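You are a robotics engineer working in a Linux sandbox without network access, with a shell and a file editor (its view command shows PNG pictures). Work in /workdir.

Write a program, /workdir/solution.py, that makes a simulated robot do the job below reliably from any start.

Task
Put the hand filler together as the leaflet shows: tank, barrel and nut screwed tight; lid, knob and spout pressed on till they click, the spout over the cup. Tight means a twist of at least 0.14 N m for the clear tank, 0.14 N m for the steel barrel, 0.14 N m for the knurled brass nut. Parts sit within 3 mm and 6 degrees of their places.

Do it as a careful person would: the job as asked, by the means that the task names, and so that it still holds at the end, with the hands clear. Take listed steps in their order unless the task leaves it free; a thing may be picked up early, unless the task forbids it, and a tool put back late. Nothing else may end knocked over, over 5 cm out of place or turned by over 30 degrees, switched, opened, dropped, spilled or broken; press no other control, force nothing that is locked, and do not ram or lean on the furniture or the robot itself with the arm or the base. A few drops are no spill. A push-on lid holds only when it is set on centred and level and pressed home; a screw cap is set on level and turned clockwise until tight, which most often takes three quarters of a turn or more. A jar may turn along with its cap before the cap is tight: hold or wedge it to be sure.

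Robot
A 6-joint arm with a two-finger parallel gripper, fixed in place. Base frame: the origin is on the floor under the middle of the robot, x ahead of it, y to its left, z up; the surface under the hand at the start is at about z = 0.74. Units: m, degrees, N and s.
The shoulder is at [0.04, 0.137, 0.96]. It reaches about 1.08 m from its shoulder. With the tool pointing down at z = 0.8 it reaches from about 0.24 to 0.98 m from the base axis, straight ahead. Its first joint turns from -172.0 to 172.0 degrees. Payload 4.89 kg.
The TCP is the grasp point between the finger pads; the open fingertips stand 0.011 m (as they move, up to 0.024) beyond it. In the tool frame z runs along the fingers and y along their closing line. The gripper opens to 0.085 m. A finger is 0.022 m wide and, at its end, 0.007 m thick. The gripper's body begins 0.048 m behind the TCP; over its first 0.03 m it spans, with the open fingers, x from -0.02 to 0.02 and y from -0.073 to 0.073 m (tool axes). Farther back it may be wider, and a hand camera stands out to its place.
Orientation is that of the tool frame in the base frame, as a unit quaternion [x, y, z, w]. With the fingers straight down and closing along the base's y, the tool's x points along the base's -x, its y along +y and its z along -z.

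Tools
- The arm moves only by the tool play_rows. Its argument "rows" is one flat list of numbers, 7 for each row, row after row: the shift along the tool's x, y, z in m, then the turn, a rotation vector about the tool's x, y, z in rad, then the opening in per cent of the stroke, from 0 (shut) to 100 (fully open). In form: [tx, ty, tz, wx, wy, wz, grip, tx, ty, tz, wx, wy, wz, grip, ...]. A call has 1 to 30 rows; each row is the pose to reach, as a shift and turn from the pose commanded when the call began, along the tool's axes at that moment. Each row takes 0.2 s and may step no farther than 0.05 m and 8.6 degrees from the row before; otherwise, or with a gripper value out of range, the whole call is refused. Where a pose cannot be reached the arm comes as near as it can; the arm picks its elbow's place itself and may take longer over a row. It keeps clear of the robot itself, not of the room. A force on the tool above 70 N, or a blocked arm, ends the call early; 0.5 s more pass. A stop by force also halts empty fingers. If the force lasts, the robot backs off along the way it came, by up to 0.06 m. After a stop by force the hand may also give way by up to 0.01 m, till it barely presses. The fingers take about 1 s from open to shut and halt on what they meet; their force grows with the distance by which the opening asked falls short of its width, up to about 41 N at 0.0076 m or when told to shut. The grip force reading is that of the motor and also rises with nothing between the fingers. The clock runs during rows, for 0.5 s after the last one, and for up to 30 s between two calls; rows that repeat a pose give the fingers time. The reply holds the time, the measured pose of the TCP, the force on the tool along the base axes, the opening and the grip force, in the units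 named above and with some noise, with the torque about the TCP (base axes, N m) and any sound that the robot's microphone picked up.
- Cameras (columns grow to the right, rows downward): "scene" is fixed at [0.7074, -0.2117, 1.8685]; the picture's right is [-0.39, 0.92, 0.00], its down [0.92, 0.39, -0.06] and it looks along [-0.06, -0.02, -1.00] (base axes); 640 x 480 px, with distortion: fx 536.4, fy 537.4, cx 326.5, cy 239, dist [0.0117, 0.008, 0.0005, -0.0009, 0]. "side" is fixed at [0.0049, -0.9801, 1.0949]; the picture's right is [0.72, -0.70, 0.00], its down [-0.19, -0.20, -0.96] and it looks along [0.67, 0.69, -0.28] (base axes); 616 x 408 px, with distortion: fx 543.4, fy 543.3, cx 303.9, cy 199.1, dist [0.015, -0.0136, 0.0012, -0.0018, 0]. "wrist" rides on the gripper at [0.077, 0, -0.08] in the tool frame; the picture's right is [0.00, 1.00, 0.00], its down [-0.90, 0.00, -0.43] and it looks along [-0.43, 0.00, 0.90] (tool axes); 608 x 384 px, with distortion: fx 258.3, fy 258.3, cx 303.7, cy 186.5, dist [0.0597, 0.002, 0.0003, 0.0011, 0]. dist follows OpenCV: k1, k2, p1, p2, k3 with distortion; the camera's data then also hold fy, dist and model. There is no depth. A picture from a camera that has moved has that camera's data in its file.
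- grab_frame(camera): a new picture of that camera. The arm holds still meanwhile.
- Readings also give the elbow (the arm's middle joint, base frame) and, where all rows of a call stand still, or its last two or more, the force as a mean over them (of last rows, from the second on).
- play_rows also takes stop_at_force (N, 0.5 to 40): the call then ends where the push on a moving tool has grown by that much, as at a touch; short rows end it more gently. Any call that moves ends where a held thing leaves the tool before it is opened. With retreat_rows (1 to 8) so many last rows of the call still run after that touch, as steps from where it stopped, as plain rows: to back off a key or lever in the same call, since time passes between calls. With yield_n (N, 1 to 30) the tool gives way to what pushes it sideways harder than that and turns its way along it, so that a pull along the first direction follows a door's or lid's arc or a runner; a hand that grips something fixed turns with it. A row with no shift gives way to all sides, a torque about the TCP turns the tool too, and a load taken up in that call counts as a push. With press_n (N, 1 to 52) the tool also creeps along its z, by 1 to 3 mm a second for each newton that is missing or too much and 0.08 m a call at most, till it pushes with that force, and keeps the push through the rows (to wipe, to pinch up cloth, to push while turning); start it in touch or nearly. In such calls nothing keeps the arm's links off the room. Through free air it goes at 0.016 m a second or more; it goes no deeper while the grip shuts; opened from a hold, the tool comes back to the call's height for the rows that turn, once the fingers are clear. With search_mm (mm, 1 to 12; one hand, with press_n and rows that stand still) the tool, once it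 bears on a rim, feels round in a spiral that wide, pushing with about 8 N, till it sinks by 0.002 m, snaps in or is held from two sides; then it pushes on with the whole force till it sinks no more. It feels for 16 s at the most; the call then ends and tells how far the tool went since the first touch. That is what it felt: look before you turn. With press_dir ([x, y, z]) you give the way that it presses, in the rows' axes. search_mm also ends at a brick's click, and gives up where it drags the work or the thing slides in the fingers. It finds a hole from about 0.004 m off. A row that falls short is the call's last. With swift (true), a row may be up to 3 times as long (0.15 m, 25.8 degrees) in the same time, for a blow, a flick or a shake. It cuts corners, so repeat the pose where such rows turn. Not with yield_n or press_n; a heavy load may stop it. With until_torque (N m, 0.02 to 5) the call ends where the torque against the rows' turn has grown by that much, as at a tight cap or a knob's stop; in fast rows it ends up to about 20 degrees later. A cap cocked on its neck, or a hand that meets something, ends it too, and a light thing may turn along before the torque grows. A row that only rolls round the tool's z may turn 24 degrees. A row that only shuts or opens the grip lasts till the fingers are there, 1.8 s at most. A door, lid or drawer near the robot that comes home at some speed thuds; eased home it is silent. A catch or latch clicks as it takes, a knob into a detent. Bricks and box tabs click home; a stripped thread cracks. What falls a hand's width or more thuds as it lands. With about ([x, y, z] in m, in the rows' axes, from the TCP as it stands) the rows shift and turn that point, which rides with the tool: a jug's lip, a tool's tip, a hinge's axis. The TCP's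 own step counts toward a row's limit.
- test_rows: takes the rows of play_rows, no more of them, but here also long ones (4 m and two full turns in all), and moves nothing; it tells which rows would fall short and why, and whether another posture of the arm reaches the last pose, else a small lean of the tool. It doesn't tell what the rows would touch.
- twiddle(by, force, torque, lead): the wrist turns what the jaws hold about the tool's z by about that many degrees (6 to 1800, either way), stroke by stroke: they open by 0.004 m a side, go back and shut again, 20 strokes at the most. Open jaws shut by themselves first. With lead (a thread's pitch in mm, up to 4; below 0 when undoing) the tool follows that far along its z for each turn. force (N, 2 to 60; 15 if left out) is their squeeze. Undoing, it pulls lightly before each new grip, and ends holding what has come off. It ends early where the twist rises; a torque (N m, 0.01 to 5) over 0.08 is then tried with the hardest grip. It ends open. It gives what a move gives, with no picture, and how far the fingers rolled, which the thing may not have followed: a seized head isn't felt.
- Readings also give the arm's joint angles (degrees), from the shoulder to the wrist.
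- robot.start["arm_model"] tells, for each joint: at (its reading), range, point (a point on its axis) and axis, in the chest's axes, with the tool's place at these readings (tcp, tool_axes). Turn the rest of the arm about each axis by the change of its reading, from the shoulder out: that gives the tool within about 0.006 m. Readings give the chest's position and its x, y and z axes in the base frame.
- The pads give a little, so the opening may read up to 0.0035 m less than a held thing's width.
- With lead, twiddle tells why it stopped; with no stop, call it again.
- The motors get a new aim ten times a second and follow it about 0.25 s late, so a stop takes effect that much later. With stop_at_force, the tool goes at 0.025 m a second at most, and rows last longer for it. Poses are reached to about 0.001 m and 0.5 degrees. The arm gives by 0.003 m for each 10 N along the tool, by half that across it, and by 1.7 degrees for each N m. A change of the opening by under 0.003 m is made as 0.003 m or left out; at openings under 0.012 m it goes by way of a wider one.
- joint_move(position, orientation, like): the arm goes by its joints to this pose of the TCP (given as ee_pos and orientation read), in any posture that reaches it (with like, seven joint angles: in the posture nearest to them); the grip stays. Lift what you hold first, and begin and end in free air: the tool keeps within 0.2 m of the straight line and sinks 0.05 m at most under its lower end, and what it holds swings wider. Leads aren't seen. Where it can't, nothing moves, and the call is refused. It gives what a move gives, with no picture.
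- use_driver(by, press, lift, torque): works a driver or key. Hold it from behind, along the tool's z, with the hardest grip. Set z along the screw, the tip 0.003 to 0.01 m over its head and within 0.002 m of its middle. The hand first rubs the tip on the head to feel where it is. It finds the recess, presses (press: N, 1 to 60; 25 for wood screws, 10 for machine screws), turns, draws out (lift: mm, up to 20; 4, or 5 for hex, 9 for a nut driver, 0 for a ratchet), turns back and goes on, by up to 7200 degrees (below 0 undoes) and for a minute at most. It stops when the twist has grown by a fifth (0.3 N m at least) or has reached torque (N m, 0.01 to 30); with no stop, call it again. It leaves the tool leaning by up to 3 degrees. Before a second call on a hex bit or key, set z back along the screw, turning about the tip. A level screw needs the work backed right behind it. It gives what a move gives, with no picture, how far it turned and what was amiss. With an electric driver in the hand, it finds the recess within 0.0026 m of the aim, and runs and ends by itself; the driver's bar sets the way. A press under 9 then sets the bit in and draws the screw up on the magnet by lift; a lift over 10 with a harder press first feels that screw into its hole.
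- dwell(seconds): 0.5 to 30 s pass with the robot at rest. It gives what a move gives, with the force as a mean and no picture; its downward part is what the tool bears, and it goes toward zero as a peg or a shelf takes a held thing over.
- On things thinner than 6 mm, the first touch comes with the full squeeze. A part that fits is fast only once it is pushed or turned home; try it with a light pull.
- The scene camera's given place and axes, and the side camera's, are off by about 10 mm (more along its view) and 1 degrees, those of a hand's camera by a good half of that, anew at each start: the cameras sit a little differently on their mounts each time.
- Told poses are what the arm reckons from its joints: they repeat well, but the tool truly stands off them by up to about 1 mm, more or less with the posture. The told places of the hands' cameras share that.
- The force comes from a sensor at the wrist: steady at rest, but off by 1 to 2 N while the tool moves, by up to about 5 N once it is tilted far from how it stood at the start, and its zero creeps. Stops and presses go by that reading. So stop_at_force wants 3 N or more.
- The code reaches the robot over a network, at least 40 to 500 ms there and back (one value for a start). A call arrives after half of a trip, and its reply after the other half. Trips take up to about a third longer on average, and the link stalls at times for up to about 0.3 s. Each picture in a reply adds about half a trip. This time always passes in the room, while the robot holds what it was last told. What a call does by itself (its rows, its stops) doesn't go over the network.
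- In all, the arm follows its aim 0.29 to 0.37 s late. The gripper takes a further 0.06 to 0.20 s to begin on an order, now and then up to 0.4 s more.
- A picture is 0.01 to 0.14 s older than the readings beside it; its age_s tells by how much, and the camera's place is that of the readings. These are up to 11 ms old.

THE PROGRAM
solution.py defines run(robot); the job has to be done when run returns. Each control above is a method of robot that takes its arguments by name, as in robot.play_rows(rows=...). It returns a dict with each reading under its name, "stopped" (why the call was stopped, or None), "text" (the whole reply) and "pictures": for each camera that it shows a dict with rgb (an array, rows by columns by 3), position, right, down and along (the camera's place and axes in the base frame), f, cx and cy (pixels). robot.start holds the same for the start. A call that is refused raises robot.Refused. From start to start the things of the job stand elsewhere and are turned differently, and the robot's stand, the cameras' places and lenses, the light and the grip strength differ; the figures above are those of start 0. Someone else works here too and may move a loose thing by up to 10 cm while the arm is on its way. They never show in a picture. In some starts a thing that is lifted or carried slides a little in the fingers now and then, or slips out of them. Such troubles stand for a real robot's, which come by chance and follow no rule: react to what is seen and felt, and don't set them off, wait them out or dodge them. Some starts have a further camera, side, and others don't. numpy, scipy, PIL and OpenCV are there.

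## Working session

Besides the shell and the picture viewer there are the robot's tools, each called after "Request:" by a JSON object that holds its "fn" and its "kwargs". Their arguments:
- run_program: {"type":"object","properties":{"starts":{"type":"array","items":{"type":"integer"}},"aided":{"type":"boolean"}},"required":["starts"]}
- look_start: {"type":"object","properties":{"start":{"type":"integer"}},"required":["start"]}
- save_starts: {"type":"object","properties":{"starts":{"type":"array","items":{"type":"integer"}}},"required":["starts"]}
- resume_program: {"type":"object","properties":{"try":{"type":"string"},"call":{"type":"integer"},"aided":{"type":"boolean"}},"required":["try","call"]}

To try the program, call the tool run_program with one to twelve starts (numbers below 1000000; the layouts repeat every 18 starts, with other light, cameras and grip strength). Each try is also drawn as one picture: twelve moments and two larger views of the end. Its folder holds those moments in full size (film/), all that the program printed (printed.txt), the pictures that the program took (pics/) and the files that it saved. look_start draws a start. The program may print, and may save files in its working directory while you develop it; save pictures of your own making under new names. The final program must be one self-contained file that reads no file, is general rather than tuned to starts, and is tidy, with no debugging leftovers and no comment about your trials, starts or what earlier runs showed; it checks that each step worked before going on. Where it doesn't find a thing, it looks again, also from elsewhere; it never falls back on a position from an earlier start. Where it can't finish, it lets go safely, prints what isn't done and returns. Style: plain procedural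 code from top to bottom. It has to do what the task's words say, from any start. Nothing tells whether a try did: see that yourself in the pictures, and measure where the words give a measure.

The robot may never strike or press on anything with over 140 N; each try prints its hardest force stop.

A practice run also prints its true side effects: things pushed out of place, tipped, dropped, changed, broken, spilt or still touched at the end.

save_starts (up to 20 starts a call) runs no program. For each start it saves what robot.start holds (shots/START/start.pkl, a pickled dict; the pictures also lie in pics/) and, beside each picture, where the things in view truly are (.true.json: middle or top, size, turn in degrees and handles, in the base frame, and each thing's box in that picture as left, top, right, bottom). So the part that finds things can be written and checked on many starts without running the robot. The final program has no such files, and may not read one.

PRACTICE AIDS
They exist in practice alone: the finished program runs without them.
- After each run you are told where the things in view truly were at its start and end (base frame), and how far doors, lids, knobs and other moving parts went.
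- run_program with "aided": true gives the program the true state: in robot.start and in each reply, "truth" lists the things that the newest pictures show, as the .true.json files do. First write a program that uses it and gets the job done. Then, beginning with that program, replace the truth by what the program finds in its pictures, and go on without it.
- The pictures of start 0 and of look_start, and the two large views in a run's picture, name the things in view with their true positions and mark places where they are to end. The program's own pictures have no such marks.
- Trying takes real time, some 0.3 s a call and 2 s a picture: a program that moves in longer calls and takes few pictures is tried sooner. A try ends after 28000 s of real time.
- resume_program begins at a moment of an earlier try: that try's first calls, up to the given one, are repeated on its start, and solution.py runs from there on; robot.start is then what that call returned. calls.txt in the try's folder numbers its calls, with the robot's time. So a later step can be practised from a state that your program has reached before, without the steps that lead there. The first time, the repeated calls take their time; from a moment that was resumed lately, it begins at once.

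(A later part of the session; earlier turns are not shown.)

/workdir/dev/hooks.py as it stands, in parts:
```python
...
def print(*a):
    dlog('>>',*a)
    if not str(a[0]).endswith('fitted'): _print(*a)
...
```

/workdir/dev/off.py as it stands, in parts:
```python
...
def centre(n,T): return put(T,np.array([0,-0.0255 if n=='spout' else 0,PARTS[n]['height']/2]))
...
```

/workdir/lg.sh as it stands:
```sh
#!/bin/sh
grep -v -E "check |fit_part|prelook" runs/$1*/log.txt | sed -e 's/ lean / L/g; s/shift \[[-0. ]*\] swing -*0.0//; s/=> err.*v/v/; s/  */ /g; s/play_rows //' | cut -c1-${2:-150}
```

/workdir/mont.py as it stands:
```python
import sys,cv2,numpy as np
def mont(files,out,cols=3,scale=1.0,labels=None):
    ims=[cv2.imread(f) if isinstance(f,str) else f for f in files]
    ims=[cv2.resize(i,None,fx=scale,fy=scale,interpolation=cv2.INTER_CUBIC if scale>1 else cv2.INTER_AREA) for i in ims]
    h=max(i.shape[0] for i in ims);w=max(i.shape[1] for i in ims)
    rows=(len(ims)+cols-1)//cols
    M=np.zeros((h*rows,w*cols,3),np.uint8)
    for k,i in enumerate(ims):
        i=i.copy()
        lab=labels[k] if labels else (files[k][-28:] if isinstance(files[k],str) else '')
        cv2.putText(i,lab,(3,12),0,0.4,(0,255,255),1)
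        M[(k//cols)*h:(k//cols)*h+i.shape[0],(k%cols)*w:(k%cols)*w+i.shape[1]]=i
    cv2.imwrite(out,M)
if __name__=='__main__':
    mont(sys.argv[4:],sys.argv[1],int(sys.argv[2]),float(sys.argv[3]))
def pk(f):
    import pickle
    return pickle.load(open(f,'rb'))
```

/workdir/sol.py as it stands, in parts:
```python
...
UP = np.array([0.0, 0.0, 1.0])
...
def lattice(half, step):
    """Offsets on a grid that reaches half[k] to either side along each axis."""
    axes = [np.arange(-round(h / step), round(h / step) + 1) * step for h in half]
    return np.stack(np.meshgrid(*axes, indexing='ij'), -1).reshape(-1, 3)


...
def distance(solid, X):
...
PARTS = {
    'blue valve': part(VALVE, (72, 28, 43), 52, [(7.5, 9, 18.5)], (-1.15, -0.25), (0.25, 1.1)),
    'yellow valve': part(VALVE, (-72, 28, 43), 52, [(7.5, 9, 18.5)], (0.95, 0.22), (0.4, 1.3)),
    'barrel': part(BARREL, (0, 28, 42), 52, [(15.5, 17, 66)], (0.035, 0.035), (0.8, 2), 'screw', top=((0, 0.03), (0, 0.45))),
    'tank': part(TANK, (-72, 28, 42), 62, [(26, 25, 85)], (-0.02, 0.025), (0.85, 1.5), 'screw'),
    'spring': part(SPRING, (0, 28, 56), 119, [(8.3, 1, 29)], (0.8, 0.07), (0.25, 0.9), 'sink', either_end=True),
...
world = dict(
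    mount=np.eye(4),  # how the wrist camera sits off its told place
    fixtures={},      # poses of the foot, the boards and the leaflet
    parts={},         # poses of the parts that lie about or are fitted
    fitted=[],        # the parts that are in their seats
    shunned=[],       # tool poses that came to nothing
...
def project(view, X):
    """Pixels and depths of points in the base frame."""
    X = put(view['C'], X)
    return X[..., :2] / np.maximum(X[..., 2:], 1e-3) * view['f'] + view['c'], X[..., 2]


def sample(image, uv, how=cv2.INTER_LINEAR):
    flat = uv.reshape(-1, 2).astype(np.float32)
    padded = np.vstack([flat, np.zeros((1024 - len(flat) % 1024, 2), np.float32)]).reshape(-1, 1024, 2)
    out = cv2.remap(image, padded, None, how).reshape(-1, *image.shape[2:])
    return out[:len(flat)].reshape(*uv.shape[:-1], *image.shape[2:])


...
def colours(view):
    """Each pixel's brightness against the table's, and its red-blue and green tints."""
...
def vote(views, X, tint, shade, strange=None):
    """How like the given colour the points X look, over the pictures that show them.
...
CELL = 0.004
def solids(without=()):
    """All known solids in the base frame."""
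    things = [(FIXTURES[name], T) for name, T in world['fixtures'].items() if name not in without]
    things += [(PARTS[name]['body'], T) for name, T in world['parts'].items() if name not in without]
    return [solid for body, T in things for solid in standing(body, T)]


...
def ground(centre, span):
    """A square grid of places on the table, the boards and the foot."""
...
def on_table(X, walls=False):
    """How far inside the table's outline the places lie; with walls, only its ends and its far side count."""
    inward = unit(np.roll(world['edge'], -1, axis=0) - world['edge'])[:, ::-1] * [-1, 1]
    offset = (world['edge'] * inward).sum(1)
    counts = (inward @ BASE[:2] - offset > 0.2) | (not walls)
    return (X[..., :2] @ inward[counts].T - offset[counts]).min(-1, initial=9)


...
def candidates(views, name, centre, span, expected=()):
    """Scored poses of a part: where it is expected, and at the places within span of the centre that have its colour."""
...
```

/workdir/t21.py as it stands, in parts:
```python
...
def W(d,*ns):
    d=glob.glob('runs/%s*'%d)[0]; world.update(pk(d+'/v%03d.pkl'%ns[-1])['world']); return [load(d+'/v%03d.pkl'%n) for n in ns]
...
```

```bash
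cd /workdir; cat src/g_job.py
```

```text
# ---------------------------------------------------------------- knowing where things are

EASIEST_FIRST = ('cup', 'lid', 'strainer', 'ring', 'nut', 'knob', 'blue valve', 'yellow valve', 'spout', 'tank', 'barrel',
                 'piston', 'spring')
FOUND = 0.145  # the least score of a part that is really there


def find_foot(azimuth):
    """Looks for the foot, first at the given bearing and then to either side."""
    for turn in (0, 22, -22, 44, -44, 66, -66):
        views = [overview(azimuth + turn, 0.67)]
        T, score = find_fixture(views, 'foot', place_at(azimuth + turn, 0.66), 0.2, np.arange(0, 360, 6))
        if score > 0.2:
            views.append(overview(bearing(T[:3, 3])[0] + 9, bearing(T[:3, 3])[1]))
            T, score = find_fixture(views[1:], 'foot', place_at(*bearing(T[:3, 3])), 0.03, np.arange(0, 360, 6))
        if score > 0.25:
            return T
    raise Stuck('the foot was not found')


def sweep(reach, shift=0):
    azimuth = bearing(world['fixtures']['foot'][:3, 3])[0]
    azimuths = azimuth + shift + np.linspace(35, -50, 8)
    if bearing(hand['tool'][:3, 3])[0] < azimuth - 8:
        azimuths = azimuths[::-1]
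    return [overview(a, reach) for a in azimuths]


def find_leaflet(views):
    azimuth, reach = bearing(world['fixtures']['foot'][:3, 3])
    p = place_at(azimuth + 5, reach + 0.16)
    near = sorted(views, key=lambda view: abs(bearing(view['eye'])[0] - azimuth))[:4]
    world['fixtures']['leaflet'] = find_fixture(near, 'leaflet', p, 0.16, azimuth - 90 + np.arange(-45, 45, 3))[0]


def find_boards(views):
    azimuth = bearing(world['fixtures']['foot'][:3, 3])[0]
    for name, side in (('parts board', 29), ('fittings board', -21)):
        p = place_at(azimuth + side, 0.7)
        near = sorted(views, key=lambda view: np.linalg.norm(view['eye'] - p))[:3]
        T, score = find_fixture(near, name, p, 0.28, np.arange(0, 360, 4))
        world['fixtures'].pop(name, None)
        if score > 0.2:
            world['fixtures'][name] = T


def find_parts(views):
    """Notes where the loose parts lie, and returns all likely places of each."""
    before, foot = world['parts'], world['fixtures']['foot']
    world['parts'] = {name: before[name] for name in world['fitted']}
    places = {}
    for name in EASIEST_FIRST:
        if name not in world['fitted']:
            expected = [before[name]] if name in before else []
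            if name == 'piston' and 'fittings board' in world['fixtures']:
                expected.append(world['fixtures']['fittings board'] @ pose(PISTON_HOLDER))
            places[name] = [T for T, score in candidates(views, name, foot[:3, 3], 0.76, expected) if score > 0.5 * FOUND]
            if places[name]:
                world['parts'][name] = places[name][0]
    return places


def move_foot(T):
    for name in world['fitted']:
        world['parts'][name] = T @ inv(world['fixtures']['foot']) @ world['parts'][name]
    world['fixtures']['foot'] = T


def check_fixture(views, name, reaches=(4, 3, 2, 1.5, 1.5)):
    """Fits the foot or a board anew; returns whether it is still about where it was."""
    T = world['fixtures'][name]
    others = solids_near(T[:3, 3], 0.25, tuple(FIXTURES))
    T, score = fit(views, FIXTURES[name], T, [0.002, 0.002, 0.001, 0, 0, 0.01], reaches, others=others)
    if score > 0.22 and name == 'foot':
        move_foot(T)
    elif score > 0.22:
        world['fixtures'][name] = T
    return score > 0.22


def get_bearings(start):
    """Finds the foot, calibrates the wrist camera on it, and surveys the table."""
    scene = start['pictures']['scene']
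    eye, along = np.array(scene['position']), np.array(scene['along'])
    world['fixtures']['foot'] = find_foot(bearing(eye + along * (TABLE - eye[2]) / along[2])[0])
    views = sweep(0.68)
    learn_table(views)
    find_leaflet(views)
    foot = world['fixtures']['foot'][:3, 3] + 0.026 * UP
    close = []
    for turn in (0, 20, -20):
        for yaw, pitch, far in ((-110, 0, 0.25), (-35, -10, 0.22), (35, 20, 0.27), (110, 0, 0.22)):
            T = aimed(foot, bearing(foot)[0] + yaw + turn, pitch, 0, far)
            if clearance(T[None], OPEN, solids())[0] > 0.03:
                travel(T, OPEN)
                close.append(look())
        if len(close) > 2 and calibrate(close + showing(views, foot, 2)):
            break
    else:
        raise Stuck('the camera could not be calibrated')
    views = [place_view(view) for view in views]
    find_leaflet(views)
    find_boards(views)
    find_parts(views)


def survey(round_=0):
    """Looks over the whole table again, each round from elsewhere."""
    views = sweep((0.68, 0.52, 0.74)[round_ % 3], (0, -3, 5)[round_ % 3])
    foot = world['fixtures']['foot'][:3, 3]
    near = sorted(views, key=lambda view: np.linalg.norm(view['eye'] - foot))[:3]
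    if not check_fixture(near, 'foot'):
        T, score = find_fixture(near, 'foot', np.r_[foot[:2], TABLE], 0.14, np.arange(0, 360, 5))
        if score > 0.25:
            move_foot(T)
    find_boards(views)
    return find_parts(views)


def spring_inside():
    """Whether a look straight down the barrel shows the spring's top coil."""
    view = look_down(put(seat_of('barrel'), UP * PARTS['barrel']['height']), 0.14)
    check_fixture([view], 'foot')
    coil = put(seat_of('spring'), np.array([0.007 * spin(a)[:3, 0] for a in range(0, 360, 15)]) + UP * PARTS['spring']['height'])
    return vote([view], coil, PARTS['spring']['tint'], (0.05, 1.5)).mean() > 0.25


def examine(name, guess, least=FOUND):
    """Looks closely at a part. Returns whether it was there, and whether all around it was as expected."""
    P = PARTS[name]
    world['parts'][name] = guess
    if name == 'spring' and at_seat(name) and spring_inside():
        return True, True
    p = put(guess, P['middle'])
    views = close_looks(put(guess, P['skin'][::5]), (name,))
    if not views:
        del world['parts'][name]
        return False, True
    settled = True
    for other, T in list(world['fixtures'].items()):
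        if other != 'leaflet' and distance(standing(FIXTURES[other], T)[0], p[None])[0] < (0.2 if at_seat(name) else 0.06):
            if other == 'foot' or not at_seat(name):
                settled &= check_fixture(views, other)
    for other, T in list(world['parts'].items()):
        if other != name and other not in world['fitted'] and np.linalg.norm(put(T, PARTS[other]['skin']) - p, axis=1).min() < 0.07:
            T, score = study(views, other, T)
            settled &= score > 0.7 * FOUND
            if score > 0.7 * FOUND:
                world['parts'][other] = T
    T, score = study(views, name, guess)
    if score < (least if at_seat(name, T=T) else 1.5 * FOUND):
        others = [study(views, name, T) for T, _ in candidates(views, name, p, 0.12)[:2]]
        T, score = max([(T, score)] + [f for f in others if f[1] > 1.3 * score], key=lambda f: f[1])
    if score < least:
        del world['parts'][name]
        return False, settled
    world['parts'][name] = T
    if np.linalg.norm(put(T, P['middle']) - p) > 0.04:
        return examine(name, T, least)
    if abs(T[2, 2]) > 0.999 and abs(grounded(name, T) - T)[2, 3] < 0.003 and name != 'piston' and not at_seat(name):
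        world['parts'][name] = grounded(name, T)
    return True, settled


def locate(name):
    """Finds the exact pose of a part, searching the table if it is not where it was."""
    if name in world['parts'] and all(examine(name, world['parts'][name])):
        return
    for round_ in range(3):
        known = [world['parts'][name]] if name in world['parts'] else []
        for guess in (known + survey(round_)[name])[:3]:
            if examine(name, guess, FOUND * 0.8 ** round_)[0]:
                return
        if examine(name, seat_of(name))[0]:
            return
    raise Stuck(f'the {name} was not found')


# ---------------------------------------------------------------- handling the parts

def doubt(name):
    world['doubted'].append((name, put(world['parts'][name], PARTS[name]['middle'])))


def pick(name, plan, lift=LIFT):
    """Takes a part with the planned grasp, after a last look at it."""
    P, G = PARTS[name], plan['hold']
    travel(plan['part'] @ G @ pose(-UP * APPROACH), plan['gap'])
    view = look()
    sideways = np.array([1, 1, 0.3, 0, 0, 0]) * MM
    T, score = fit(as_solid([view], name), P['body'], plan['part'], sideways, (3, 2, 1.5, 1.5), P['middle'],
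                   solids_near(put(plan['part'], P['middle']), 0.09, (name,)))
    if score < 0.125:
        world['shunned'].append(T @ G)
        raise Trouble(f'the {name} is not where it was')
    straight(T @ G @ pose(-UP * 0.02))
    straight(T @ G, 0.004, stop_at_force=5)
    if np.linalg.norm(hand['tool'][:3, 3] - (T @ G)[:3, 3]) > 0.002:
        world['shunned'].append(T @ G)
        raise Trouble(f'the fingers met something on the way to the {name}')
    set_grip(0)
    if not -0.0035 < hand['gap'] - plan['width'] < 0.0015:
        world['shunned'].append(T @ G)
        doubt(name)
        set_grip(max(plan['gap'], hand['gap'] + 0.005))
        raise Trouble(f'the fingers did not close on the {name} as they should')
    hand.update(held=name, hold=G, width=hand['gap'], asked=0)
    if lift:
        straight(shifted(hand['tool'], UP * lift), 0.008)


def let_go(opening=0.006):
    """Opens the fingers a little and draws them back."""
    hand['held'] = None
    set_grip(hand['gap'] + opening + MM)
    back_off()


def back_off():
    for back in (APPROACH, 0.02):
        goal = hand['tool'] @ pose(-UP * back)
        if inverse(goal)[1][0]:
            return straight(goal)
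    return straight(shifted(hand['tool'], UP * 0.02))


def lower(goal):
    """Lowers the held part to the goal, or till it touches; returns how far it stays above the goal."""
    if not straight(goal, 0.002, stop_at_force=4) and hand['tool'][2, 3] > goal[2, 3] + 0.0025:
        world['shunned'].append(goal)
        raise Trouble('the arm did not get down')
    return hand['tool'][2, 3] - goal[2, 3]


def set_down(target):
    """Puts the held part down on the table."""
    name = hand['held']
    travel(shifted(target @ hand['hold'], UP * 0.02))
    straight(shifted(target @ hand['hold'], UP * 0.008))
    if lower(shifted(target @ hand['hold'], -UP * 0.006)) < 0.0005:
        lower(shifted(hand['tool'], -UP * 0.01))
    let_go(0.012)
    world['parts'][name] = target


def aim_at_seat(name, target):
    """Brings the held part just over the mouth of its seat; returns the tool's pose at the target."""
    P, in_foot = PARTS[name], inv(world['fixtures']['foot']) @ target
    rise = UP * (P['mouth'] + 0.004 - in_foot[2, 3])
    if name in ('nut', 'ring', 'knob'):
        rod = UP * PARTS['piston']['height']
        rise[:2] = (put(world['parts']['piston'], rod) - put(seat_of('piston'), rod))[:2]
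    travel(shifted(target @ hand['hold'], rise + UP * 0.012))
    if not check_fixture([look()], 'foot'):
        recover()
        survey()
        raise Trouble('the foot is not where it was')
    goal = world['fixtures']['foot'] @ in_foot @ hand['hold']
    straight(shifted(goal, rise))
    return goal


def insert(name, target):
    """Lowers the held part into its seat with a light touch; where it meets a rim, it gives way and feels for the opening."""
    P = PARTS[name]
    goal = aim_at_seat(name, target)
    over, down = hand['tool'], list(-hand['tool'][2, :3])
    allowed = dict(set=0.0025, sink=0.004, press=0.0045, screw=0.0105)[P['fit']]
    deepest = shifted(goal, -UP * 0.003 * (P['fit'] != 'sink'))
    inside = None
    for _ in range(6):
        lower(deepest)
        touch = hand['tool'][2, 3]
        if touch - goal[2, 3] < allowed:
            return
        play([hand['tool']] * 10, press_n=4, yield_n=1.5, press_dir=down)
        if touch - hand['tool'][2, 3] < 0.002:
            if inside is not None:
                break
            inside = 'it sank' in (play([hand['tool']] * 10, press_n=8, search_mm=4, press_dir=down)['stopped'] or '')
        if hand['tool'][2, 3] - goal[2, 3] < allowed:
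            return
        deepest = shifted(hand['tool'], UP * (deepest[2, 3] - hand['tool'][2, 3]))
    if inside:
        return
    straight(shifted(hand['tool'], UP * 0.002))
    clear = shifted(hand['tool'], UP * (over[2, 3] + 0.012 - hand['tool'][2, 3]))
    if not straight(clear, 0.003, stop_at_force=8):
        raise Trouble(f'the {name} did not go into its seat')


def press_home(hardest=30):
    """Pushes straight down, a little at a time, till it clicks; returns whether it did."""
    start, clicked = hand['tool'], False
    for _ in range(16):
        reply = play([shifted(hand['tool'], -UP * 0.0012)] * 3)
        if clicked or hand['force'][2] > hardest or start[2, 3] - hand['tool'][2, 3] > 0.008:
            break
        clicked = 'heard' in reply['text']
    clicked |= 'heard' in reply['text']
    play([shifted(hand['tool'], UP * 0.0003 * max(hand['force'][2], 0))] * 2)
    return clicked


def screw_tight():
    """Turns the held part till its twist is well over what the task asks; returns whether it got there."""
    name, hand['held'] = hand['held'], None
    for _ in range(2):
        reply = note(hand['robot'].twiddle(by=1200, force=20, torque=0.2, lead=3))
        hand['asked'] = hand['gap']
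        if reply['stopped'] and 'twist' in reply['stopped']:
            break
    world['parts'][name] = seat_of(name)
    back_off()
    return bool(reply['stopped']) and 'torque asked' in reply['stopped']


def press_from_above(name):
    """Presses a part that sits on its seat home with the shut fingertips."""
    top = put(world['parts'][name], UP * (PARTS[name]['height'] + tip_reach(0)))
    T = np.array([pose(top) @ facing(bearing(top)[0] + yaw) for yaw in range(-90, 91, 30)])
    T = T[np.argmax(clearance(T, 0, solids((name,))) - 1e-5 * effort(T, hand['tool']))]
    travel(shifted(T, UP * 0.02), 0)
    lower(shifted(T, -UP * 0.004))
    press_home(45)
    back_off()


def move_aside(name):
    plan = plan_standing(name)
    if plan:
        pick(name, plan)
        set_down(plan['target'])
    return bool(plan)


def make_room(name):
    """Moves the nearest loose part that keeps the fingers from this one."""
    X = put(world['parts'][name], PARTS[name]['skin'])
    gaps = {other: min(distance(solid, X).min() for solid in standing(PARTS[other]['body'], T))
            for other, T in world['parts'].items() if other != name and other not in world['fitted']}
    for other in sorted(gaps, key=gaps.get):
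        if gaps[other] < 0.06:
            locate(other)
            if move_aside(other):
                return
    doubt(name)
    raise Trouble(f'there is no way to take the {name}')


def recover():
    """After a step that failed: puts down what is held, and gets the fingers clear."""
    if hand['held']:
        name = hand['held']
        T = world['parts'][name]
        X = put(pose(R=T[:3, :3]), PARTS[name]['skin'])
        set_down(pose(free_spot(name) - UP * X[:, 2].min(), T[:3, :3]))
    elif clearance(hand['tool'][None], hand['gap'], solids())[0] < 0.015:
        back_off()


def fit_part(name):
    """Works on one part till a look shows it fast in its seat."""
    P, fast, world['shunned'] = PARTS[name], False, []
    for _ in range(20):
        try:
            recover()
            locate(name)
            if at_seat(name, 0.0022) and (fast or P['fit'] in ('set', 'sink')):
                world['fitted'].append(name)
                return
            if at_seat(name) and P['fit'] == 'press':
                press_from_above(name)
                fast = True
                continue
            plan = plan_fitting(name)
            if plan is None:
                if not move_aside(name):
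                    make_room(name)
                continue
            started = P['fit'] in ('screw', 'press') and at_seat(name, any_way=True)
            pick(name, plan, 0 if started else LIFT)
            if not started:
                insert(name, plan['target'])
            elif not P['round']:
                straight(shifted(plan['target'], UP * (plan['part'] - plan['target'])[2, 3]) @ plan['hold'])
            if P['fit'] == 'screw':
                fast = screw_tight()
            else:
                fast = P['fit'] == 'press' and press_home()
                let_go()
                world['parts'][name] = seat_of(name)
        except Trouble as trouble:
            print(f'{name}: {trouble}')
    raise Stuck(f'the {name} could not be fitted')


def run(robot):
    hand['robot'] = robot
    note(robot.start)
    try:
        get_bearings(robot.start)
        for name in PARTS:
            fit_part(name)
            print(f'{name}: fitted')
    except (Stuck, Trouble, robot.Refused) as reason:
        print(f'Stopped: {reason}. Not done:', ', '.join(name for name in PARTS if name not in world['fitted']))
    try:
        recover()
        straight(shifted(hand['tool'], UP * 0.06), 0.03)
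    except (Trouble, robot.Refused):
        let_go()
```

```bash
cd /workdir; cat t21.py; cat dev/off.py | head -60; cat vw.py; cat t35.py; ./lg.sh 031_start145 | tail -70
```

```text
from dev.off import *
def desc(p):
    if not p: return None
    T=p['part']@p['hold']; U=p['target']@p['hold']; G=p['hold']
    return 'merit %.1f slant %.0f w %.0f tilt %.0f>%.0f side %.1f r %.2f tgt %.0f'%(p['merit'],angle(G[:3,2],-UP),p['width']*1000,angle(T[:3,2],-UP),angle(U[:3,2],-UP),(p['gap']-p['width'])*500,bearing(T[:3,3])[1],angle(p['target'][:3,2],UP))
def W(d,*ns):
    d=glob.glob('runs/%s*'%d)[0]; world.update(pk(d+'/v%03d.pkl'%ns[-1])['world']); return [load(d+'/v%03d.pkl'%n) for n in ns]
if __name__=='__main__':
  W('026_start115',35); print(desc(plan_standing('barrel')))
  vs=W('026_start111',116,117); T,s=study(vs,'knob',world['parts']['knob']); print(s,angle(T[:3,2],UP)); world['parts']['knob']=T
  p=plan_standing('knob'); print(desc(p)); world['parts']['knob']=p['target']; print(desc(plan_standing('knob')))
  vs=W('026_start114',72,73); G=world['parts']['piston']; print(study(vs,'piston',G)[1],[study(vs,'piston',T)[1] for T,_ in candidates(vs,'piston',G[:3,3],0.12)[:2]])
  vs=W('026_start109',119,120); print(study(vs,'spout',world['parts']['spout'])[1])
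  O={**pk('o0.pkl'),**pk('o1.pkl')}; reset(); world.update(O['/workdir/runs/008_start49']); world['parts']={'spout':world['parts']['spout']}; print(desc(plan_standing('spout')))
  # every part, in every resting pose, in the open
  W('026_start108',16)
  for n in PARTS:
    for turn in resting(n):
        world['parts']={n:pose(place_at(-45,0.55))@spin(40)@turn}; msg=''
        for k in range(4):
            if plan_fitting(n): msg+=' FIT'; break
            p=plan_standing(n)
            if not p: msg+=' NONE'; break
            msg+=' >%.0f (%.0f)'%(angle(p['target'][:3,2],UP),p['merit']); world['parts'][n]=p['target']
        print(n,'%.0f'%angle(turn[:3,2],UP),msg,end=' | ')
    print()
import sys,glob,pickle,time; sys.path[:0]=['/workdir']
from sol import *
import sol
from mont import mont,pk
np.set_printoptions(precision=4,suppress=True,linewidth=200)
TN={'blue valve':'blue valve','yellow valve':'yellow valve','barrel':'steel barrel','tank':'clear tank','spring':'brass spring','strainer':'green strainer','piston':'piston','lid':'black tank lid','nut':'knurled brass nut','ring':'red stop ring','knob':'black palm knob','cup':'orange drip cup','spout':'white spout','foot':'filler foot','parts board':'filler parts board','fittings board':'filler fittings board','leaflet':'hand filler leaflet'}
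def load(f):
    d=pk(f)
    if d['rgb'].ndim<3: d['rgb']=cv2.imdecode(d['rgb'],1)
    v=make_view(d,pose(d['p'],d['R']),d['gap']); v['truth']={t['name']:t for t in d.get('truth') or []}; v['name']=f; v['d']=d; return v
def reset(): world.update(mount=np.eye(4),fixtures={},parts={},fitted=[],shunned=[],doubted=[],table=None,edge=None)
def draw(v,things,scale=1.5,box=None,gamma=0.8):
    im=(255*(v['image'][:,:,::-1]/255)**gamma).astype(np.uint8); x0=y0=0
    if box is not None:
        uv=project(v,box)[0]; x0,y0=np.clip(uv.min(0)-14,0,[590,370]).astype(int); x1,y1=np.maximum(uv.max(0)+14,[x0+10,y0+10]).astype(int); im=im[y0:y1,x0:x1]; scale=scale/max(im.shape[:2])
    im=cv2.resize(im,None,fx=scale,fy=scale,interpolation=cv2.INTER_CUBIC)
    for body,T in things:
        X=put(T,outline(body,put(inv(T),v['eye']))[0]); X=X[in_sight(v,X)]
        for u in (project(v,X)[0]-[x0,y0]+0.5)*scale-0.5: cv2.circle(im,tuple((u*16).astype(int).tolist()),10,(255,0,255),-1,cv2.LINE_AA,4)
    return im
def things(): return [(FIXTURES[n],T) for n,T in world['fixtures'].items()]+[(PARTS[n]['body'],T) for n,T in world['parts'].items()]
def centre(n,T): return put(T,np.array([0,-0.0255 if n=='spout' else 0,PARTS[n]['height']/2]))
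def yaw(T): return np.degrees(np.arctan2(T[1,0],T[0,0]))
wrap=lambda a:(a+180)%360-180
RUNS=sorted(glob.glob('/workdir/runs/00[678]_*'))
"""vw.py RUN n1 n2 ...  : views with the world's belief drawn; 'h' suffix crops on the held part; 'n:name' crops on a part"""
from dev.off import *
d=glob.glob('/workdir/runs/%s*'%sys.argv[1])[0]; ims=[]
for a in sys.argv[2:]:
    raw=a.startswith('r'); a=a.lstrip('r'); n,_,nm=a.partition(':'); h=n.endswith('h'); n=int(n.rstrip('h'))
    f='%s/v%03d.pkl'%(d,n); world.update(pk(f)['world']); v=load(f); nm=v['d']['held'] if h else nm
    if nm:
        T=world['parts'][nm]; ims.append(draw(v,[] if raw else [(PARTS[nm]['body'],T)],400,put(T,PARTS[nm]['skin']*1.2)))
    else: ims.append(draw(v,[] if raw else things(),1.0 if len(sys.argv)>4 else 1.4))
mont(ims,'v/a.png',4 if nm else 2,labels=sys.argv[2:])
from t21 import *
vs=W('030_start115',*range(70,78)); world['parts']=pk('runs/030_start115/v078.pkl')['world']['parts']; world['parts'].pop('piston',None); t0=time.time()
print([('%.2f'%s,round(np.linalg.norm(centre('piston',T)-[0.436, -0.417, 0.781])*1000)) for T,s in candidates(vs,'piston',world['fixtures']['foot'][:3,3],0.76)],time.time()-t0)
 411 1256 find_parts -> cup:2 lid:2 ring:2 nut:2 knob:3 spout:2 piston:1 (17s)
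 415 1296 study -> piston 0.06 err [369.7 399.2 40.8] L0/93 v144 
 415 1296 study -> piston 0.08 err [429.4 451.9 6.5] L95/93 v144 
 415 1296 study -> piston 0.08 err [376.1 398.1 39.6] L0/93 v144 
 419 1312 study -> piston 0.05 err [ 14. 285.2 124.5] L15/93 v146 
 419 1312 study -> piston 0.09 err [ 1.3 275.5 41.4] L94/93 v146 
 419 1312 study -> piston 0.08 err [ 23.5 279.9 70.1] L180/93 v146 
 419 1312 survey (1,)
 435 1336 find_fixture -> parts board 0.41 (8s)
 435 1336 find_fixture -> fittings board 0.53 
 435 1336 find_parts -> cup:2 lid:3 ring:2 nut:2 knob:3 spout:1 piston:4 (16s)
 440 1379 study -> piston 0.07 err [369.6 393.2 47.6] L15/93 v156 
 440 1379 study -> piston 0.09 err [408.3 300. 33.5] L180/93 v156 
 440 1379 study -> piston 0.09 err [443.6 449.8 6.9] L91/93 v156 
 444 1395 study -> cup 0.50 err [-1.2 -0.6 1.7] L0/0 v158 
 444 1395 study -> lid 0.24 err [-0.5 0.1 0.7] L1/0 v158 
 444 1395 study -> piston 0.10 err [-238.6 294.8 42.2] L136/93 v158 
 444 1395 study -> piston 0.14 err [-218.5 305.8 38.8] L179/93 v158 
 444 1395 study -> piston 0.09 err [-233.2 314.7 37.9] L0/93 v158 
 444 1395 plan_fitting -> None 
 444 1395 plan_standing -> merit -9.9 slant 135 tilt 45>42 side 7.5 tipz 40.5 r 0.56 tgt L93 (7s)
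 446 1418 >> piston: the piston is not where it was
 450 1427 study -> cup 0.48 err [-0.6 -0.7 1.4] L1/0 v161 
 450 1427 study -> lid 0.33 err [-0.4 0.1 0.1] L0/0 v161 
 450 1427 study -> piston 0.11 err [-217.8 304.8 39.6] L1/93 v161 
 450 1427 study -> piston 0.09 err [-156.1 192.7 6.4] L94/93 v161 
 450 1427 study -> piston 0.07 err [-165.4 451.4 6.8] L95/93 v161 
 450 1427 survey (0,)
 467 1463 find_fixture -> parts board 0.44 (7s)
 467 1463 find_fixture -> fittings board 0.49 (8s)
 467 1463 find_parts -> cup:2 lid:2 ring:2 nut:2 knob:3 spout:2 piston:1 (15s)
 471 1503 study -> piston 0.07 err [375.6 399.3 47.3] L15/93 v171 
 471 1503 study -> piston 0.11 err [437.1 450.1 6.9] L94/93 v171 
 471 1503 study -> piston 0.13 err [381.3 386.4 33.4] L15/93 v171 
 475 1519 study -> piston 0.08 err [ 19.8 273.6 113.3] L150/93 v173 
 475 1519 study -> piston 0.10 err [ 23.5 279.5 71. ] L180/93 v173 
 475 1519 study -> piston 0.10 err [ 23.4 279.5 71. ] L180/93 v173 
 475 1519 survey (1,)
 491 1542 find_fixture -> parts board 0.41 (7s)
 491 1542 find_fixture -> fittings board 0.55 (9s)
 491 1542 find_parts -> cup:2 lid:3 ring:2 nut:2 knob:3 spout:2 piston:3 (20s)
 496 1588 study -> cup 0.50 err [-0.5 -1.1 1.2] L1/0 v183 
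 496 1588 study -> lid 0.21 err [-0.2 -0. 0.2] L1/0 v183 
 496 1588 study -> piston 0.07 err [-248.2 280.1 42.5] L29/93 v183 
 496 1588 study -> piston 0.09 err [-191.7 220.9 6.7] L93/93 v183 
 496 1588 study -> piston 0.09 err [-209.3 178.2 6.2] L94/93 v183 
 500 1612 study -> piston 0.06 err [365.9 399.4 45. ] L15/93 v185 
 500 1612 study -> piston 0.16 err [294.1 328.1 35.8] L166/93 v185 
 500 1612 study -> piston 0.16 err [303.4 328. 38.9] L179/93 v185 
 504 1628 study -> piston 0.06 err [293.7 327.9 36.3] L166/93 v187 
 504 1628 study -> piston 0.11 err [374.9 381.2 40.5] L180/93 v187 
 504 1628 study -> piston 0.11 err [302.5 207.2 7.3] L92/93 v187 
 508 1645 study -> piston 0.03 err [ 4.4 477.9 33.7] L180/93 v189 
 508 1645 study -> piston 0.01 err [-135.2 499.2 0.1] L93/93 v189 
 508 1645 study -> piston 0.03 err [117.9 489.9 5.8] L93/93 v189 
 512 1659 study -> piston 0.05 err [ 22.9 279.1 119.3] L0/93 v191 
 512 1659 study -> piston 0.09 err [ 23.1 279.6 70.3] L180/93 v191 
 512 1659 study -> piston 0.04 err [-11.9 234.5 41.1] L87/93 v191 
 512 1659 survey (2,)
 528 1687 find_fixture -> parts board 0.46 (6s)
 528 1687 find_fixture -> fittings board 0.47 err [-0.5 0.1 0. ] (8s)
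 528 1687 find_parts -> cup:2 lid:2 ring:2 nut:2 knob:3 spout:2 piston:1 (16s)
 532 1726 study -> piston 0.07 err [372.3 402. 35.1] L15/93 v201 
 532 1726 study -> piston 0.07 err [238.6 409.7 0. ] L94/93 v201 
 532 1726 study -> piston 0.08 err [376.9 398.6 39.2] L1/93 v201 
 536 1741 study -> piston 0.03 err [ 23. 279.5 118.2] L0/93 v203 
 536 1741 study -> piston 0.05 err [ 24.9 345.2 40.1] L93/93 v203 
 536 1741 study -> piston 0.08 err [ 23.5 279.7 70.5] L180/93 v203 
 536 1741 >> Stopped: the piston was not found. Not done: piston, lid, nut, ring, knob, cup, spout
 537 1747 >> END calls 537 clock 1747.2 cpu 651 fitted 6
```

```bash
cd /workdir; ./lg.sh 031_start145 | grep -n -E "scatter|survey|find_parts" | head -20; python vw.py 031_start145 147 148 149 150 151 152 153 154
```

```text
8: 29 43 find_parts -> cup:1 lid:1 strainer:1 ring:1 nut:3 knob:2 blue valve:1 yellow valve:2 spout:2 tank:4 barrel:2 piston:1 spring:1 (27s)
13: 43 115 >> scattered piston [0.2 0.5 0.7]
17: 56 146 >> scattered blue valve [0.5 0.4 0.7]
22: 69 175 >> scattered cup [0. 0.6 0.7]
26: 83 210 >> scattered ring [0.5 0.3 0.7]
30: 89 227 >> scatter spring the spring is not where it was
31: 89 227 survey ()
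34: 105 248 find_parts -> cup:1 lid:3 strainer:2 ring:1 nut:4 knob:5 blue valve:1 yellow valve:3 spout:4 tank:7 barrel:3 piston:1 spring:1 (25s)
35: 105 248 >> after scatter [('piston', 93), (np.str_('blue valve'), 90), (np.str_('cup'), 0), (np.str_('ring'), 0), (np.str_('spring'), 0)]
96: 246 749 survey (0,)
99: 262 773 find_parts -> cup:2 lid:2 strainer:2 ring:2 nut:3 knob:3 spout:2 piston:2 spring:2 (17s)
121: 309 919 survey (0,)
124: 326 952 find_parts -> cup:2 lid:3 ring:2 nut:2 knob:3 spout:2 piston:1 (16s)
131: 334 1011 survey (1,)
134: 350 1033 find_parts -> cup:2 lid:3 ring:2 nut:2 knob:4 spout:2 piston:2 (18s)
149: 368 1136 survey (2,)
152: 384 1165 find_parts -> cup:2 lid:3 ring:2 nut:2 knob:3 spout:2 piston:1 (20s)
161: 395 1224 survey (0,)
164: 411 1256 find_parts -> cup:2 lid:2 ring:2 nut:2 knob:3 spout:2 piston:1 (17s)
171: 419 1312 survey (1,)
```

View /workdir/v/a.png

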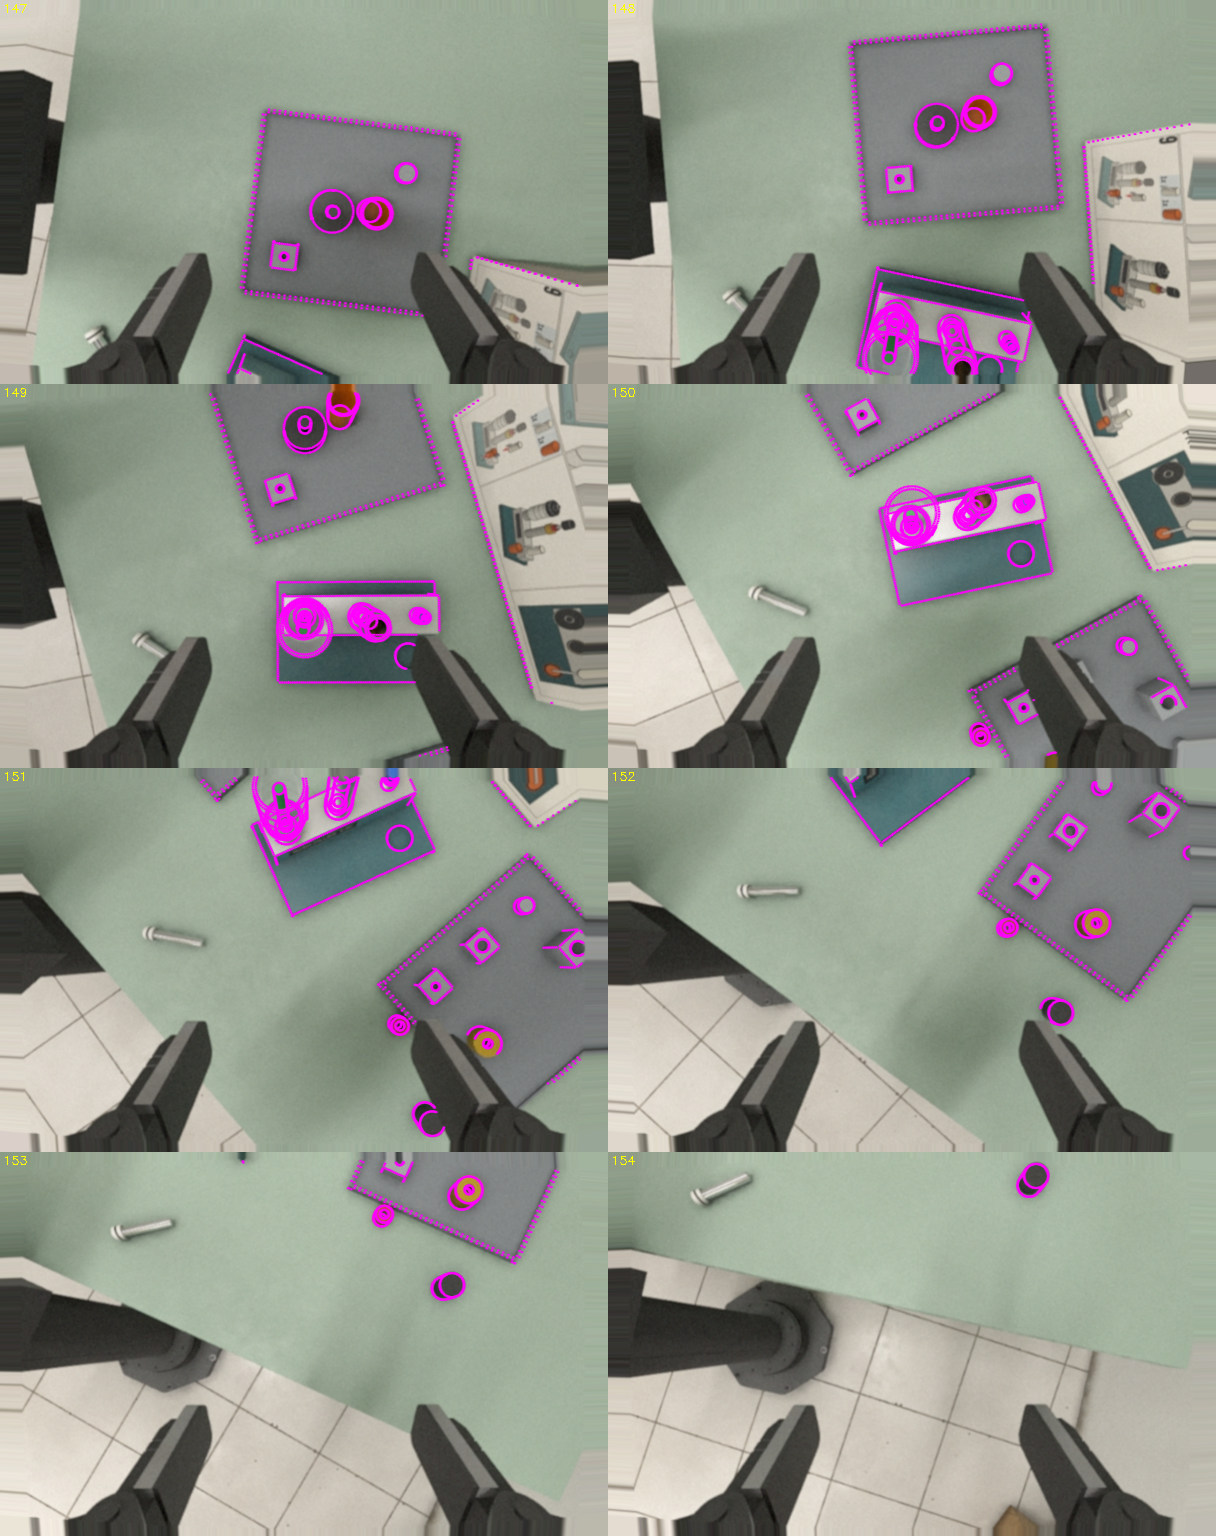

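```bash
cd /workdir; cat > t36.py <<'E'
from t21 import *
vs=W('031_start145',*range(147,155)); p=np.array(vs[4]['truth']['piston']['centre']); print(p,on_table(p),world['edge'].round(2).tolist())
E
python t36.py
```

```text
[0.255 0.269 0.748] 0.10510380830941457 [[0.9700000286102295, 0.5799999833106995], [0.9599999785423279, 0.6299999952316284], [0.9300000071525574, 0.6600000262260437], [0.800000011920929, 0.7900000214576721], [0.6800000071525574, 0.8999999761581421], [0.5899999737739563, 0.9599999785423279], [0.009999999776482582, 1.0], [-0.28999999165534973, 1.0], [-0.30000001192092896, 0.9900000095367432], [-0.3100000023841858, 0.9700000286102295], [-0.3100000023841858, 0.6000000238418579], [-0.30000001192092896, 0.5299999713897705], [-0.28999999165534973, 0.4699999988079071], [-0.27000001072883606, 0.36000001430511475], [-0.25, 0.3100000023841858], [-0.23999999463558197, 0.27000001072883606], [-0.23000000417232513, 0.25], [-0.20999999344348907, 0.23000000417232513], [0.28999999165534973, 0.1599999964237213], [0.9300000071525574, 0.1599999964237213], [0.949999988079071, 0.17000000178813934], [0.9599999785423279, 0.18000000715255737], [0.9700000286102295, 0.5299999713897705]]
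```

```bash
cd /workdir; cat > t36.py <<'E'
from t21 import *
vs=W('031_start145',*range(147,155)); p=np.array(vs[4]['truth']['piston']['centre']); name='piston'; P=PARTS[name]
X=ground(p,0.06); lifted=X+UP*np.clip(P['height']/2,0.008,0.02)
print((vote(vs,lifted,P['tint'],P['shade'],None)[::2,::2]*9).round().astype(int))
print((vote(vs,X+UP*0.007,P['tint'],P['shade'],None)[::2,::2]*9).round().astype(int))
print((vote(vs,X+UP*0.007,P['tint'],P['shade'],'piston')[::2,::2]*9).round().astype(int))
for v in vs[3:7]:
    print(sample(colours(v),project(v,p+lattice((0.004,0.004,0),0.004))[0]).round(2).tolist())
E
python t36.py
```

```text
[[1 1 1 1 1 1 1 1 1 1 1 1 1 1 1 1]
 [1 1 1 1 1 1 1 1 1 1 1 1 1 1 1 1]
 [1 1 1 1 1 1 1 1 1 1 1 1 1 1 1 1]
 [1 1 1 1 1 2 1 1 1 1 1 1 1 1 1 1]
 [1 1 1 1 4 5 2 1 1 1 1 1 1 1 1 1]
 [1 1 1 1 3 6 3 1 1 1 1 1 1 1 1 1]
 [1 1 1 1 2 3 4 3 1 1 1 1 1 1 1 1]
 [1 1 1 1 1 2 4 3 3 1 1 1 1 1 1 1]
 [1 1 1 1 1 1 3 5 4 2 1 1 1 1 1 1]
 [1 1 1 1 1 1 1 3 5 4 1 1 1 1 1 1]
 [1 1 1 1 1 1 1 1 4 5 3 1 1 1 1 1]
 [1 1 1 1 1 1 1 1 2 5 5 3 1 1 1 1]
 [1 1 1 1 1 1 1 1 1 2 5 1 1 1 1 1]
 [1 1 1 1 1 1 1 1 1 1 1 1 1 1 1 1]
 [1 1 1 1 1 1 1 1 1 1 1 1 1 1 1 1]
 [1 1 1 1 1 1 1 1 1 1 1 1 1 1 1 1]]
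[[1 1 1 1 1 1 1 1 1 1 1 1 1 1 1 1]
 [1 1 1 1 1 1 1 1 1 1 1 1 1 1 1 1]
 [1 1 1 1 1 2 1 1 1 1 1 1 1 1 1 1]
 [1 1 1 1 5 3 2 1 1 1 1 1 1 1 1 1]
 [1 1 1 2 4 4 2 1 1 1 1 1 1 1 1 1]
 [1 1 1 1 3 5 4 1 1 1 1 1 1 1 1 1]
 [1 1 1 1 1 2 6 4 1 1 1 1 1 1 1 1]
 [1 1 1 1 1 1 2 6 3 1 1 1 1 1 1 1]
 [1 1 1 1 1 1 1 3 6 3 1 1 1 1 1 1]
 [1 1 1 1 1 1 1 1 4 6 2 1 1 1 1 1]
 [1 1 1 1 1 1 1 1 1 6 6 1 1 1 1 1]
 [1 1 1 1 1 1 1 1 1 2 7 1 1 1 1 1]
 [1 1 1 1 1 1 1 1 1 1 1 1 1 1 1 1]
 [1 1 1 1 1 1 1 1 1 1 1 1 1 1 1 1]
 [1 1 1 1 1 1 1 1 1 1 1 1 1 1 1 1]
 [1 1 1 1 1 1 1 1 1 1 1 1 1 1 1 1]]
[[0 0 0 0 0 0 0 0 0 0 0 0 0 0 0 0]
 [0 0 0 0 0 0 0 0 0 0 0 0 0 0 0 0]
 [0 0 0 0 1 2 1 0 0 0 0 0 0 0 0 0]
 [0 0 0 1 5 3 2 1 1 0 0 0 0 0 0 0]
 [0 0 0 2 4 4 2 1 1 0 0 0 0 0 0 0]
 [0 0 0 1 3 5 4 1 1 1 0 0 0 0 0 0]
 [0 0 0 1 1 2 6 4 1 1 1 0 0 0 0 0]
 [0 0 0 1 1 1 2 6 3 1 1 0 0 0 0 0]
 [0 0 0 0 1 1 1 3 6 3 1 1 0 0 0 0]
 [0 0 0 0 0 1 1 1 4 6 2 1 1 0 0 0]
 [0 0 0 0 0 0 1 1 1 6 6 1 1 0 0 0]
 [0 0 0 0 0 0 0 1 1 2 7 1 1 0 0 0]
 [0 0 0 0 0 0 0 0 1 1 1 1 1 0 0 0]
 [0 0 0 0 0 0 0 0 0 1 1 1 0 0 0 0]
 [0 0 0 0 0 0 0 0 0 0 0 0 0 0 0 0]
 [0 0 0 0 0 0 0 0 0 0 0 0 0 0 0 0]]
[[1.2200000286102295, 0.019999999552965164, 0.019999999552965164], [0.9399999976158142, 0.029999999329447746, 0.05000000074505806], [0.7799999713897705, -0.0, 0.09000000357627869], [1.3600000143051147, 0.009999999776482582, 0.019999999552965164], [1.2100000381469727, 0.019999999552965164, 0.029999999329447746], [0.9300000071525574, 0.029999999329447746, 0.05999999865889549], [1.190000057220459, 0.0, 0.05000000074505806], [1.4199999570846558, 0.0, 0.019999999552965164], [1.100000023841858, 0.029999999329447746, 0.029999999329447746]]
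[[1.1399999856948853, 0.029999999329447746, 0.029999999329447746], [0.8399999737739563, 0.03999999910593033, 0.05000000074505806], [0.7699999809265137, 0.0, 0.10000000149011612], [1.2000000476837158, 0.05000000074505806, 0.029999999329447746], [1.0800000429153442, 0.029999999329447746, 0.03999999910593033], [0.8399999737739563, 0.029999999329447746, 0.07000000029802322], [0.8999999761581421, 0.029999999329447746, 0.07000000029802322], [1.2100000381469727, 0.03999999910593033, 0.029999999329447746], [1.0099999904632568, 0.03999999910593033, 0.029999999329447746]]
[[1.2699999809265137, 0.019999999552965164, 0.029999999329447746], [0.9100000262260437, 0.029999999329447746, 0.03999999910593033], [0.8299999833106995, 0.009999999776482582, 0.09000000357627869], [1.090000033378601, 0.05000000074505806, 0.05000000074505806], [1.2200000286102295, 0.019999999552965164, 0.029999999329447746], [0.8600000143051147, 0.03999999910593033, 0.05999999865889549], [0.7900000214576721, 0.019999999552965164, 0.09000000357627869], [1.0800000429153442, 0.03999999910593033, 0.03999999910593033], [1.1799999475479126, 0.019999999552965164, 0.029999999329447746]]
[[1.2200000286102295, 0.03999999910593033, 0.029999999329447746], [1.159999966621399, 0.009999999776482582, 0.019999999552965164], [0.8799999952316284, 0.029999999329447746, 0.05999999865889549], [1.090000033378601, 0.05999999865889549, 0.05000000074505806], [1.2899999618530273, 0.029999999329447746, 0.029999999329447746], [1.059999942779541, 0.029999999329447746, 0.03999999910593033], [0.7400000095367432, 0.019999999552965164, 0.10000000149011612], [1.2100000381469727, 0.03999999910593033, 0.03999999910593033], [1.3200000524520874, 0.0, 0.029999999329447746]]
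```

```bash
cd /workdir; cat > t36.py <<'E'
from t21 import *
def dbg(views,name,p):
    P=PARTS[name]; centre=world['fixtures']['foot'][:3,3]
    X = ground(centre, 0.76)
    lifted = X + UP * np.clip(P['height'] / 2, 0.008, 0.02)
    strange = name if name == 'piston' else None
    like = vote(views, lifted, P['tint'], P['shade'], strange)
    if P['top']:
        like = np.maximum(like, 2 * vote(views, X + UP * P['height'], *P['top'], strange) ** 2)
    like *= on_table(X) > 0.012
    for solid in solids((name,)):
        some = like > 0.05
        like[some] *= distance(dict(solid, bore=0), lifted[some]) > 0.002
    like = ndimage.gaussian_filter(like, P['holds'][:, 0].max() / CELL / 2)
    peaks = np.argwhere((like >= ndimage.maximum_filter(like, 11)) & (like > max(0.06, 0.3 * like.max())))
    print([(round(float(like[i,j]),2),round(np.linalg.norm((X[i,j]-p)[:2])*1000)) for i, j in sorted(peaks, key=lambda ij: -like[tuple(ij)])[:40]])
    return like,X,peaks
ims=[]
vs=W('031_start145',*range(147,155)); p=np.array(vs[4]['truth']['piston']['centre']); name='piston'; world['parts'].pop(name,None)
like,X,peaks=dbg(vs,name,p); ims.append(cv2.resize(np.dstack([like*250]*3).clip(0,255).astype(np.uint8),None,fx=1.5,fy=1.5))
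print([('%.2f'%s,round(np.linalg.norm(centre('piston',T)-p)*1000)) for T,s in candidates(vs,'piston',world['fixtures']['foot'][:3,3],0.76)])
vs=W('030_start115',*range(70,78)); world['parts']=pk('runs/030_start115/v078.pkl')['world']['parts']; world['parts'].pop('piston',None); p=np.array([0.436, -0.417, 0.781])
like,X,peaks=dbg(vs,name,p); ims.append(cv2.resize(np.dstack([like*250]*3).clip(0,255).astype(np.uint8),None,fx=1.5,fy=1.5))
mont(ims,'v/a.png',2)
E
python t36.py
```

```text
[(1.41, 541), (1.4, 546), (0.89, 477), (0.82, 383), (0.74, 522), (0.67, 520), (0.65, 436), (0.65, 459), (0.59, 450), (0.59, 29), (0.58, 494), (0.57, 315), (0.57, 503), (0.56, 31), (0.55, 476), (0.51, 515), (0.51, 524), (0.49, 471), (0.49, 517), (0.49, 409), (0.48, 351), (0.47, 557), (0.45, 307), (0.45, 342), (0.44, 398)]
[('0.10', 376), ('0.08', 469), ('0.07', 403), ('0.03', 491), ('0.02', 513), ('0.02', 514), ('0.01', 547), ('0.01', 547)]
[(1.39, 515), (1.11, 738), (1.09, 669), (1.09, 722), (1.08, 704), (1.06, 783), (1.0, 869), (0.97, 840), (0.9, 675), (0.85, 6), (0.83, 650), (0.73, 483), (0.71, 475), (0.68, 484), (0.61, 195), (0.6, 424), (0.6, 658), (0.59, 443), (0.58, 650), (0.56, 365), (0.55, 380), (0.54, 204), (0.54, 445), (0.53, 323), (0.51, 213), (0.5, 497), (0.49, 346), (0.49, 452), (0.47, 463), (0.43, 169), (0.43, 250)]
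```

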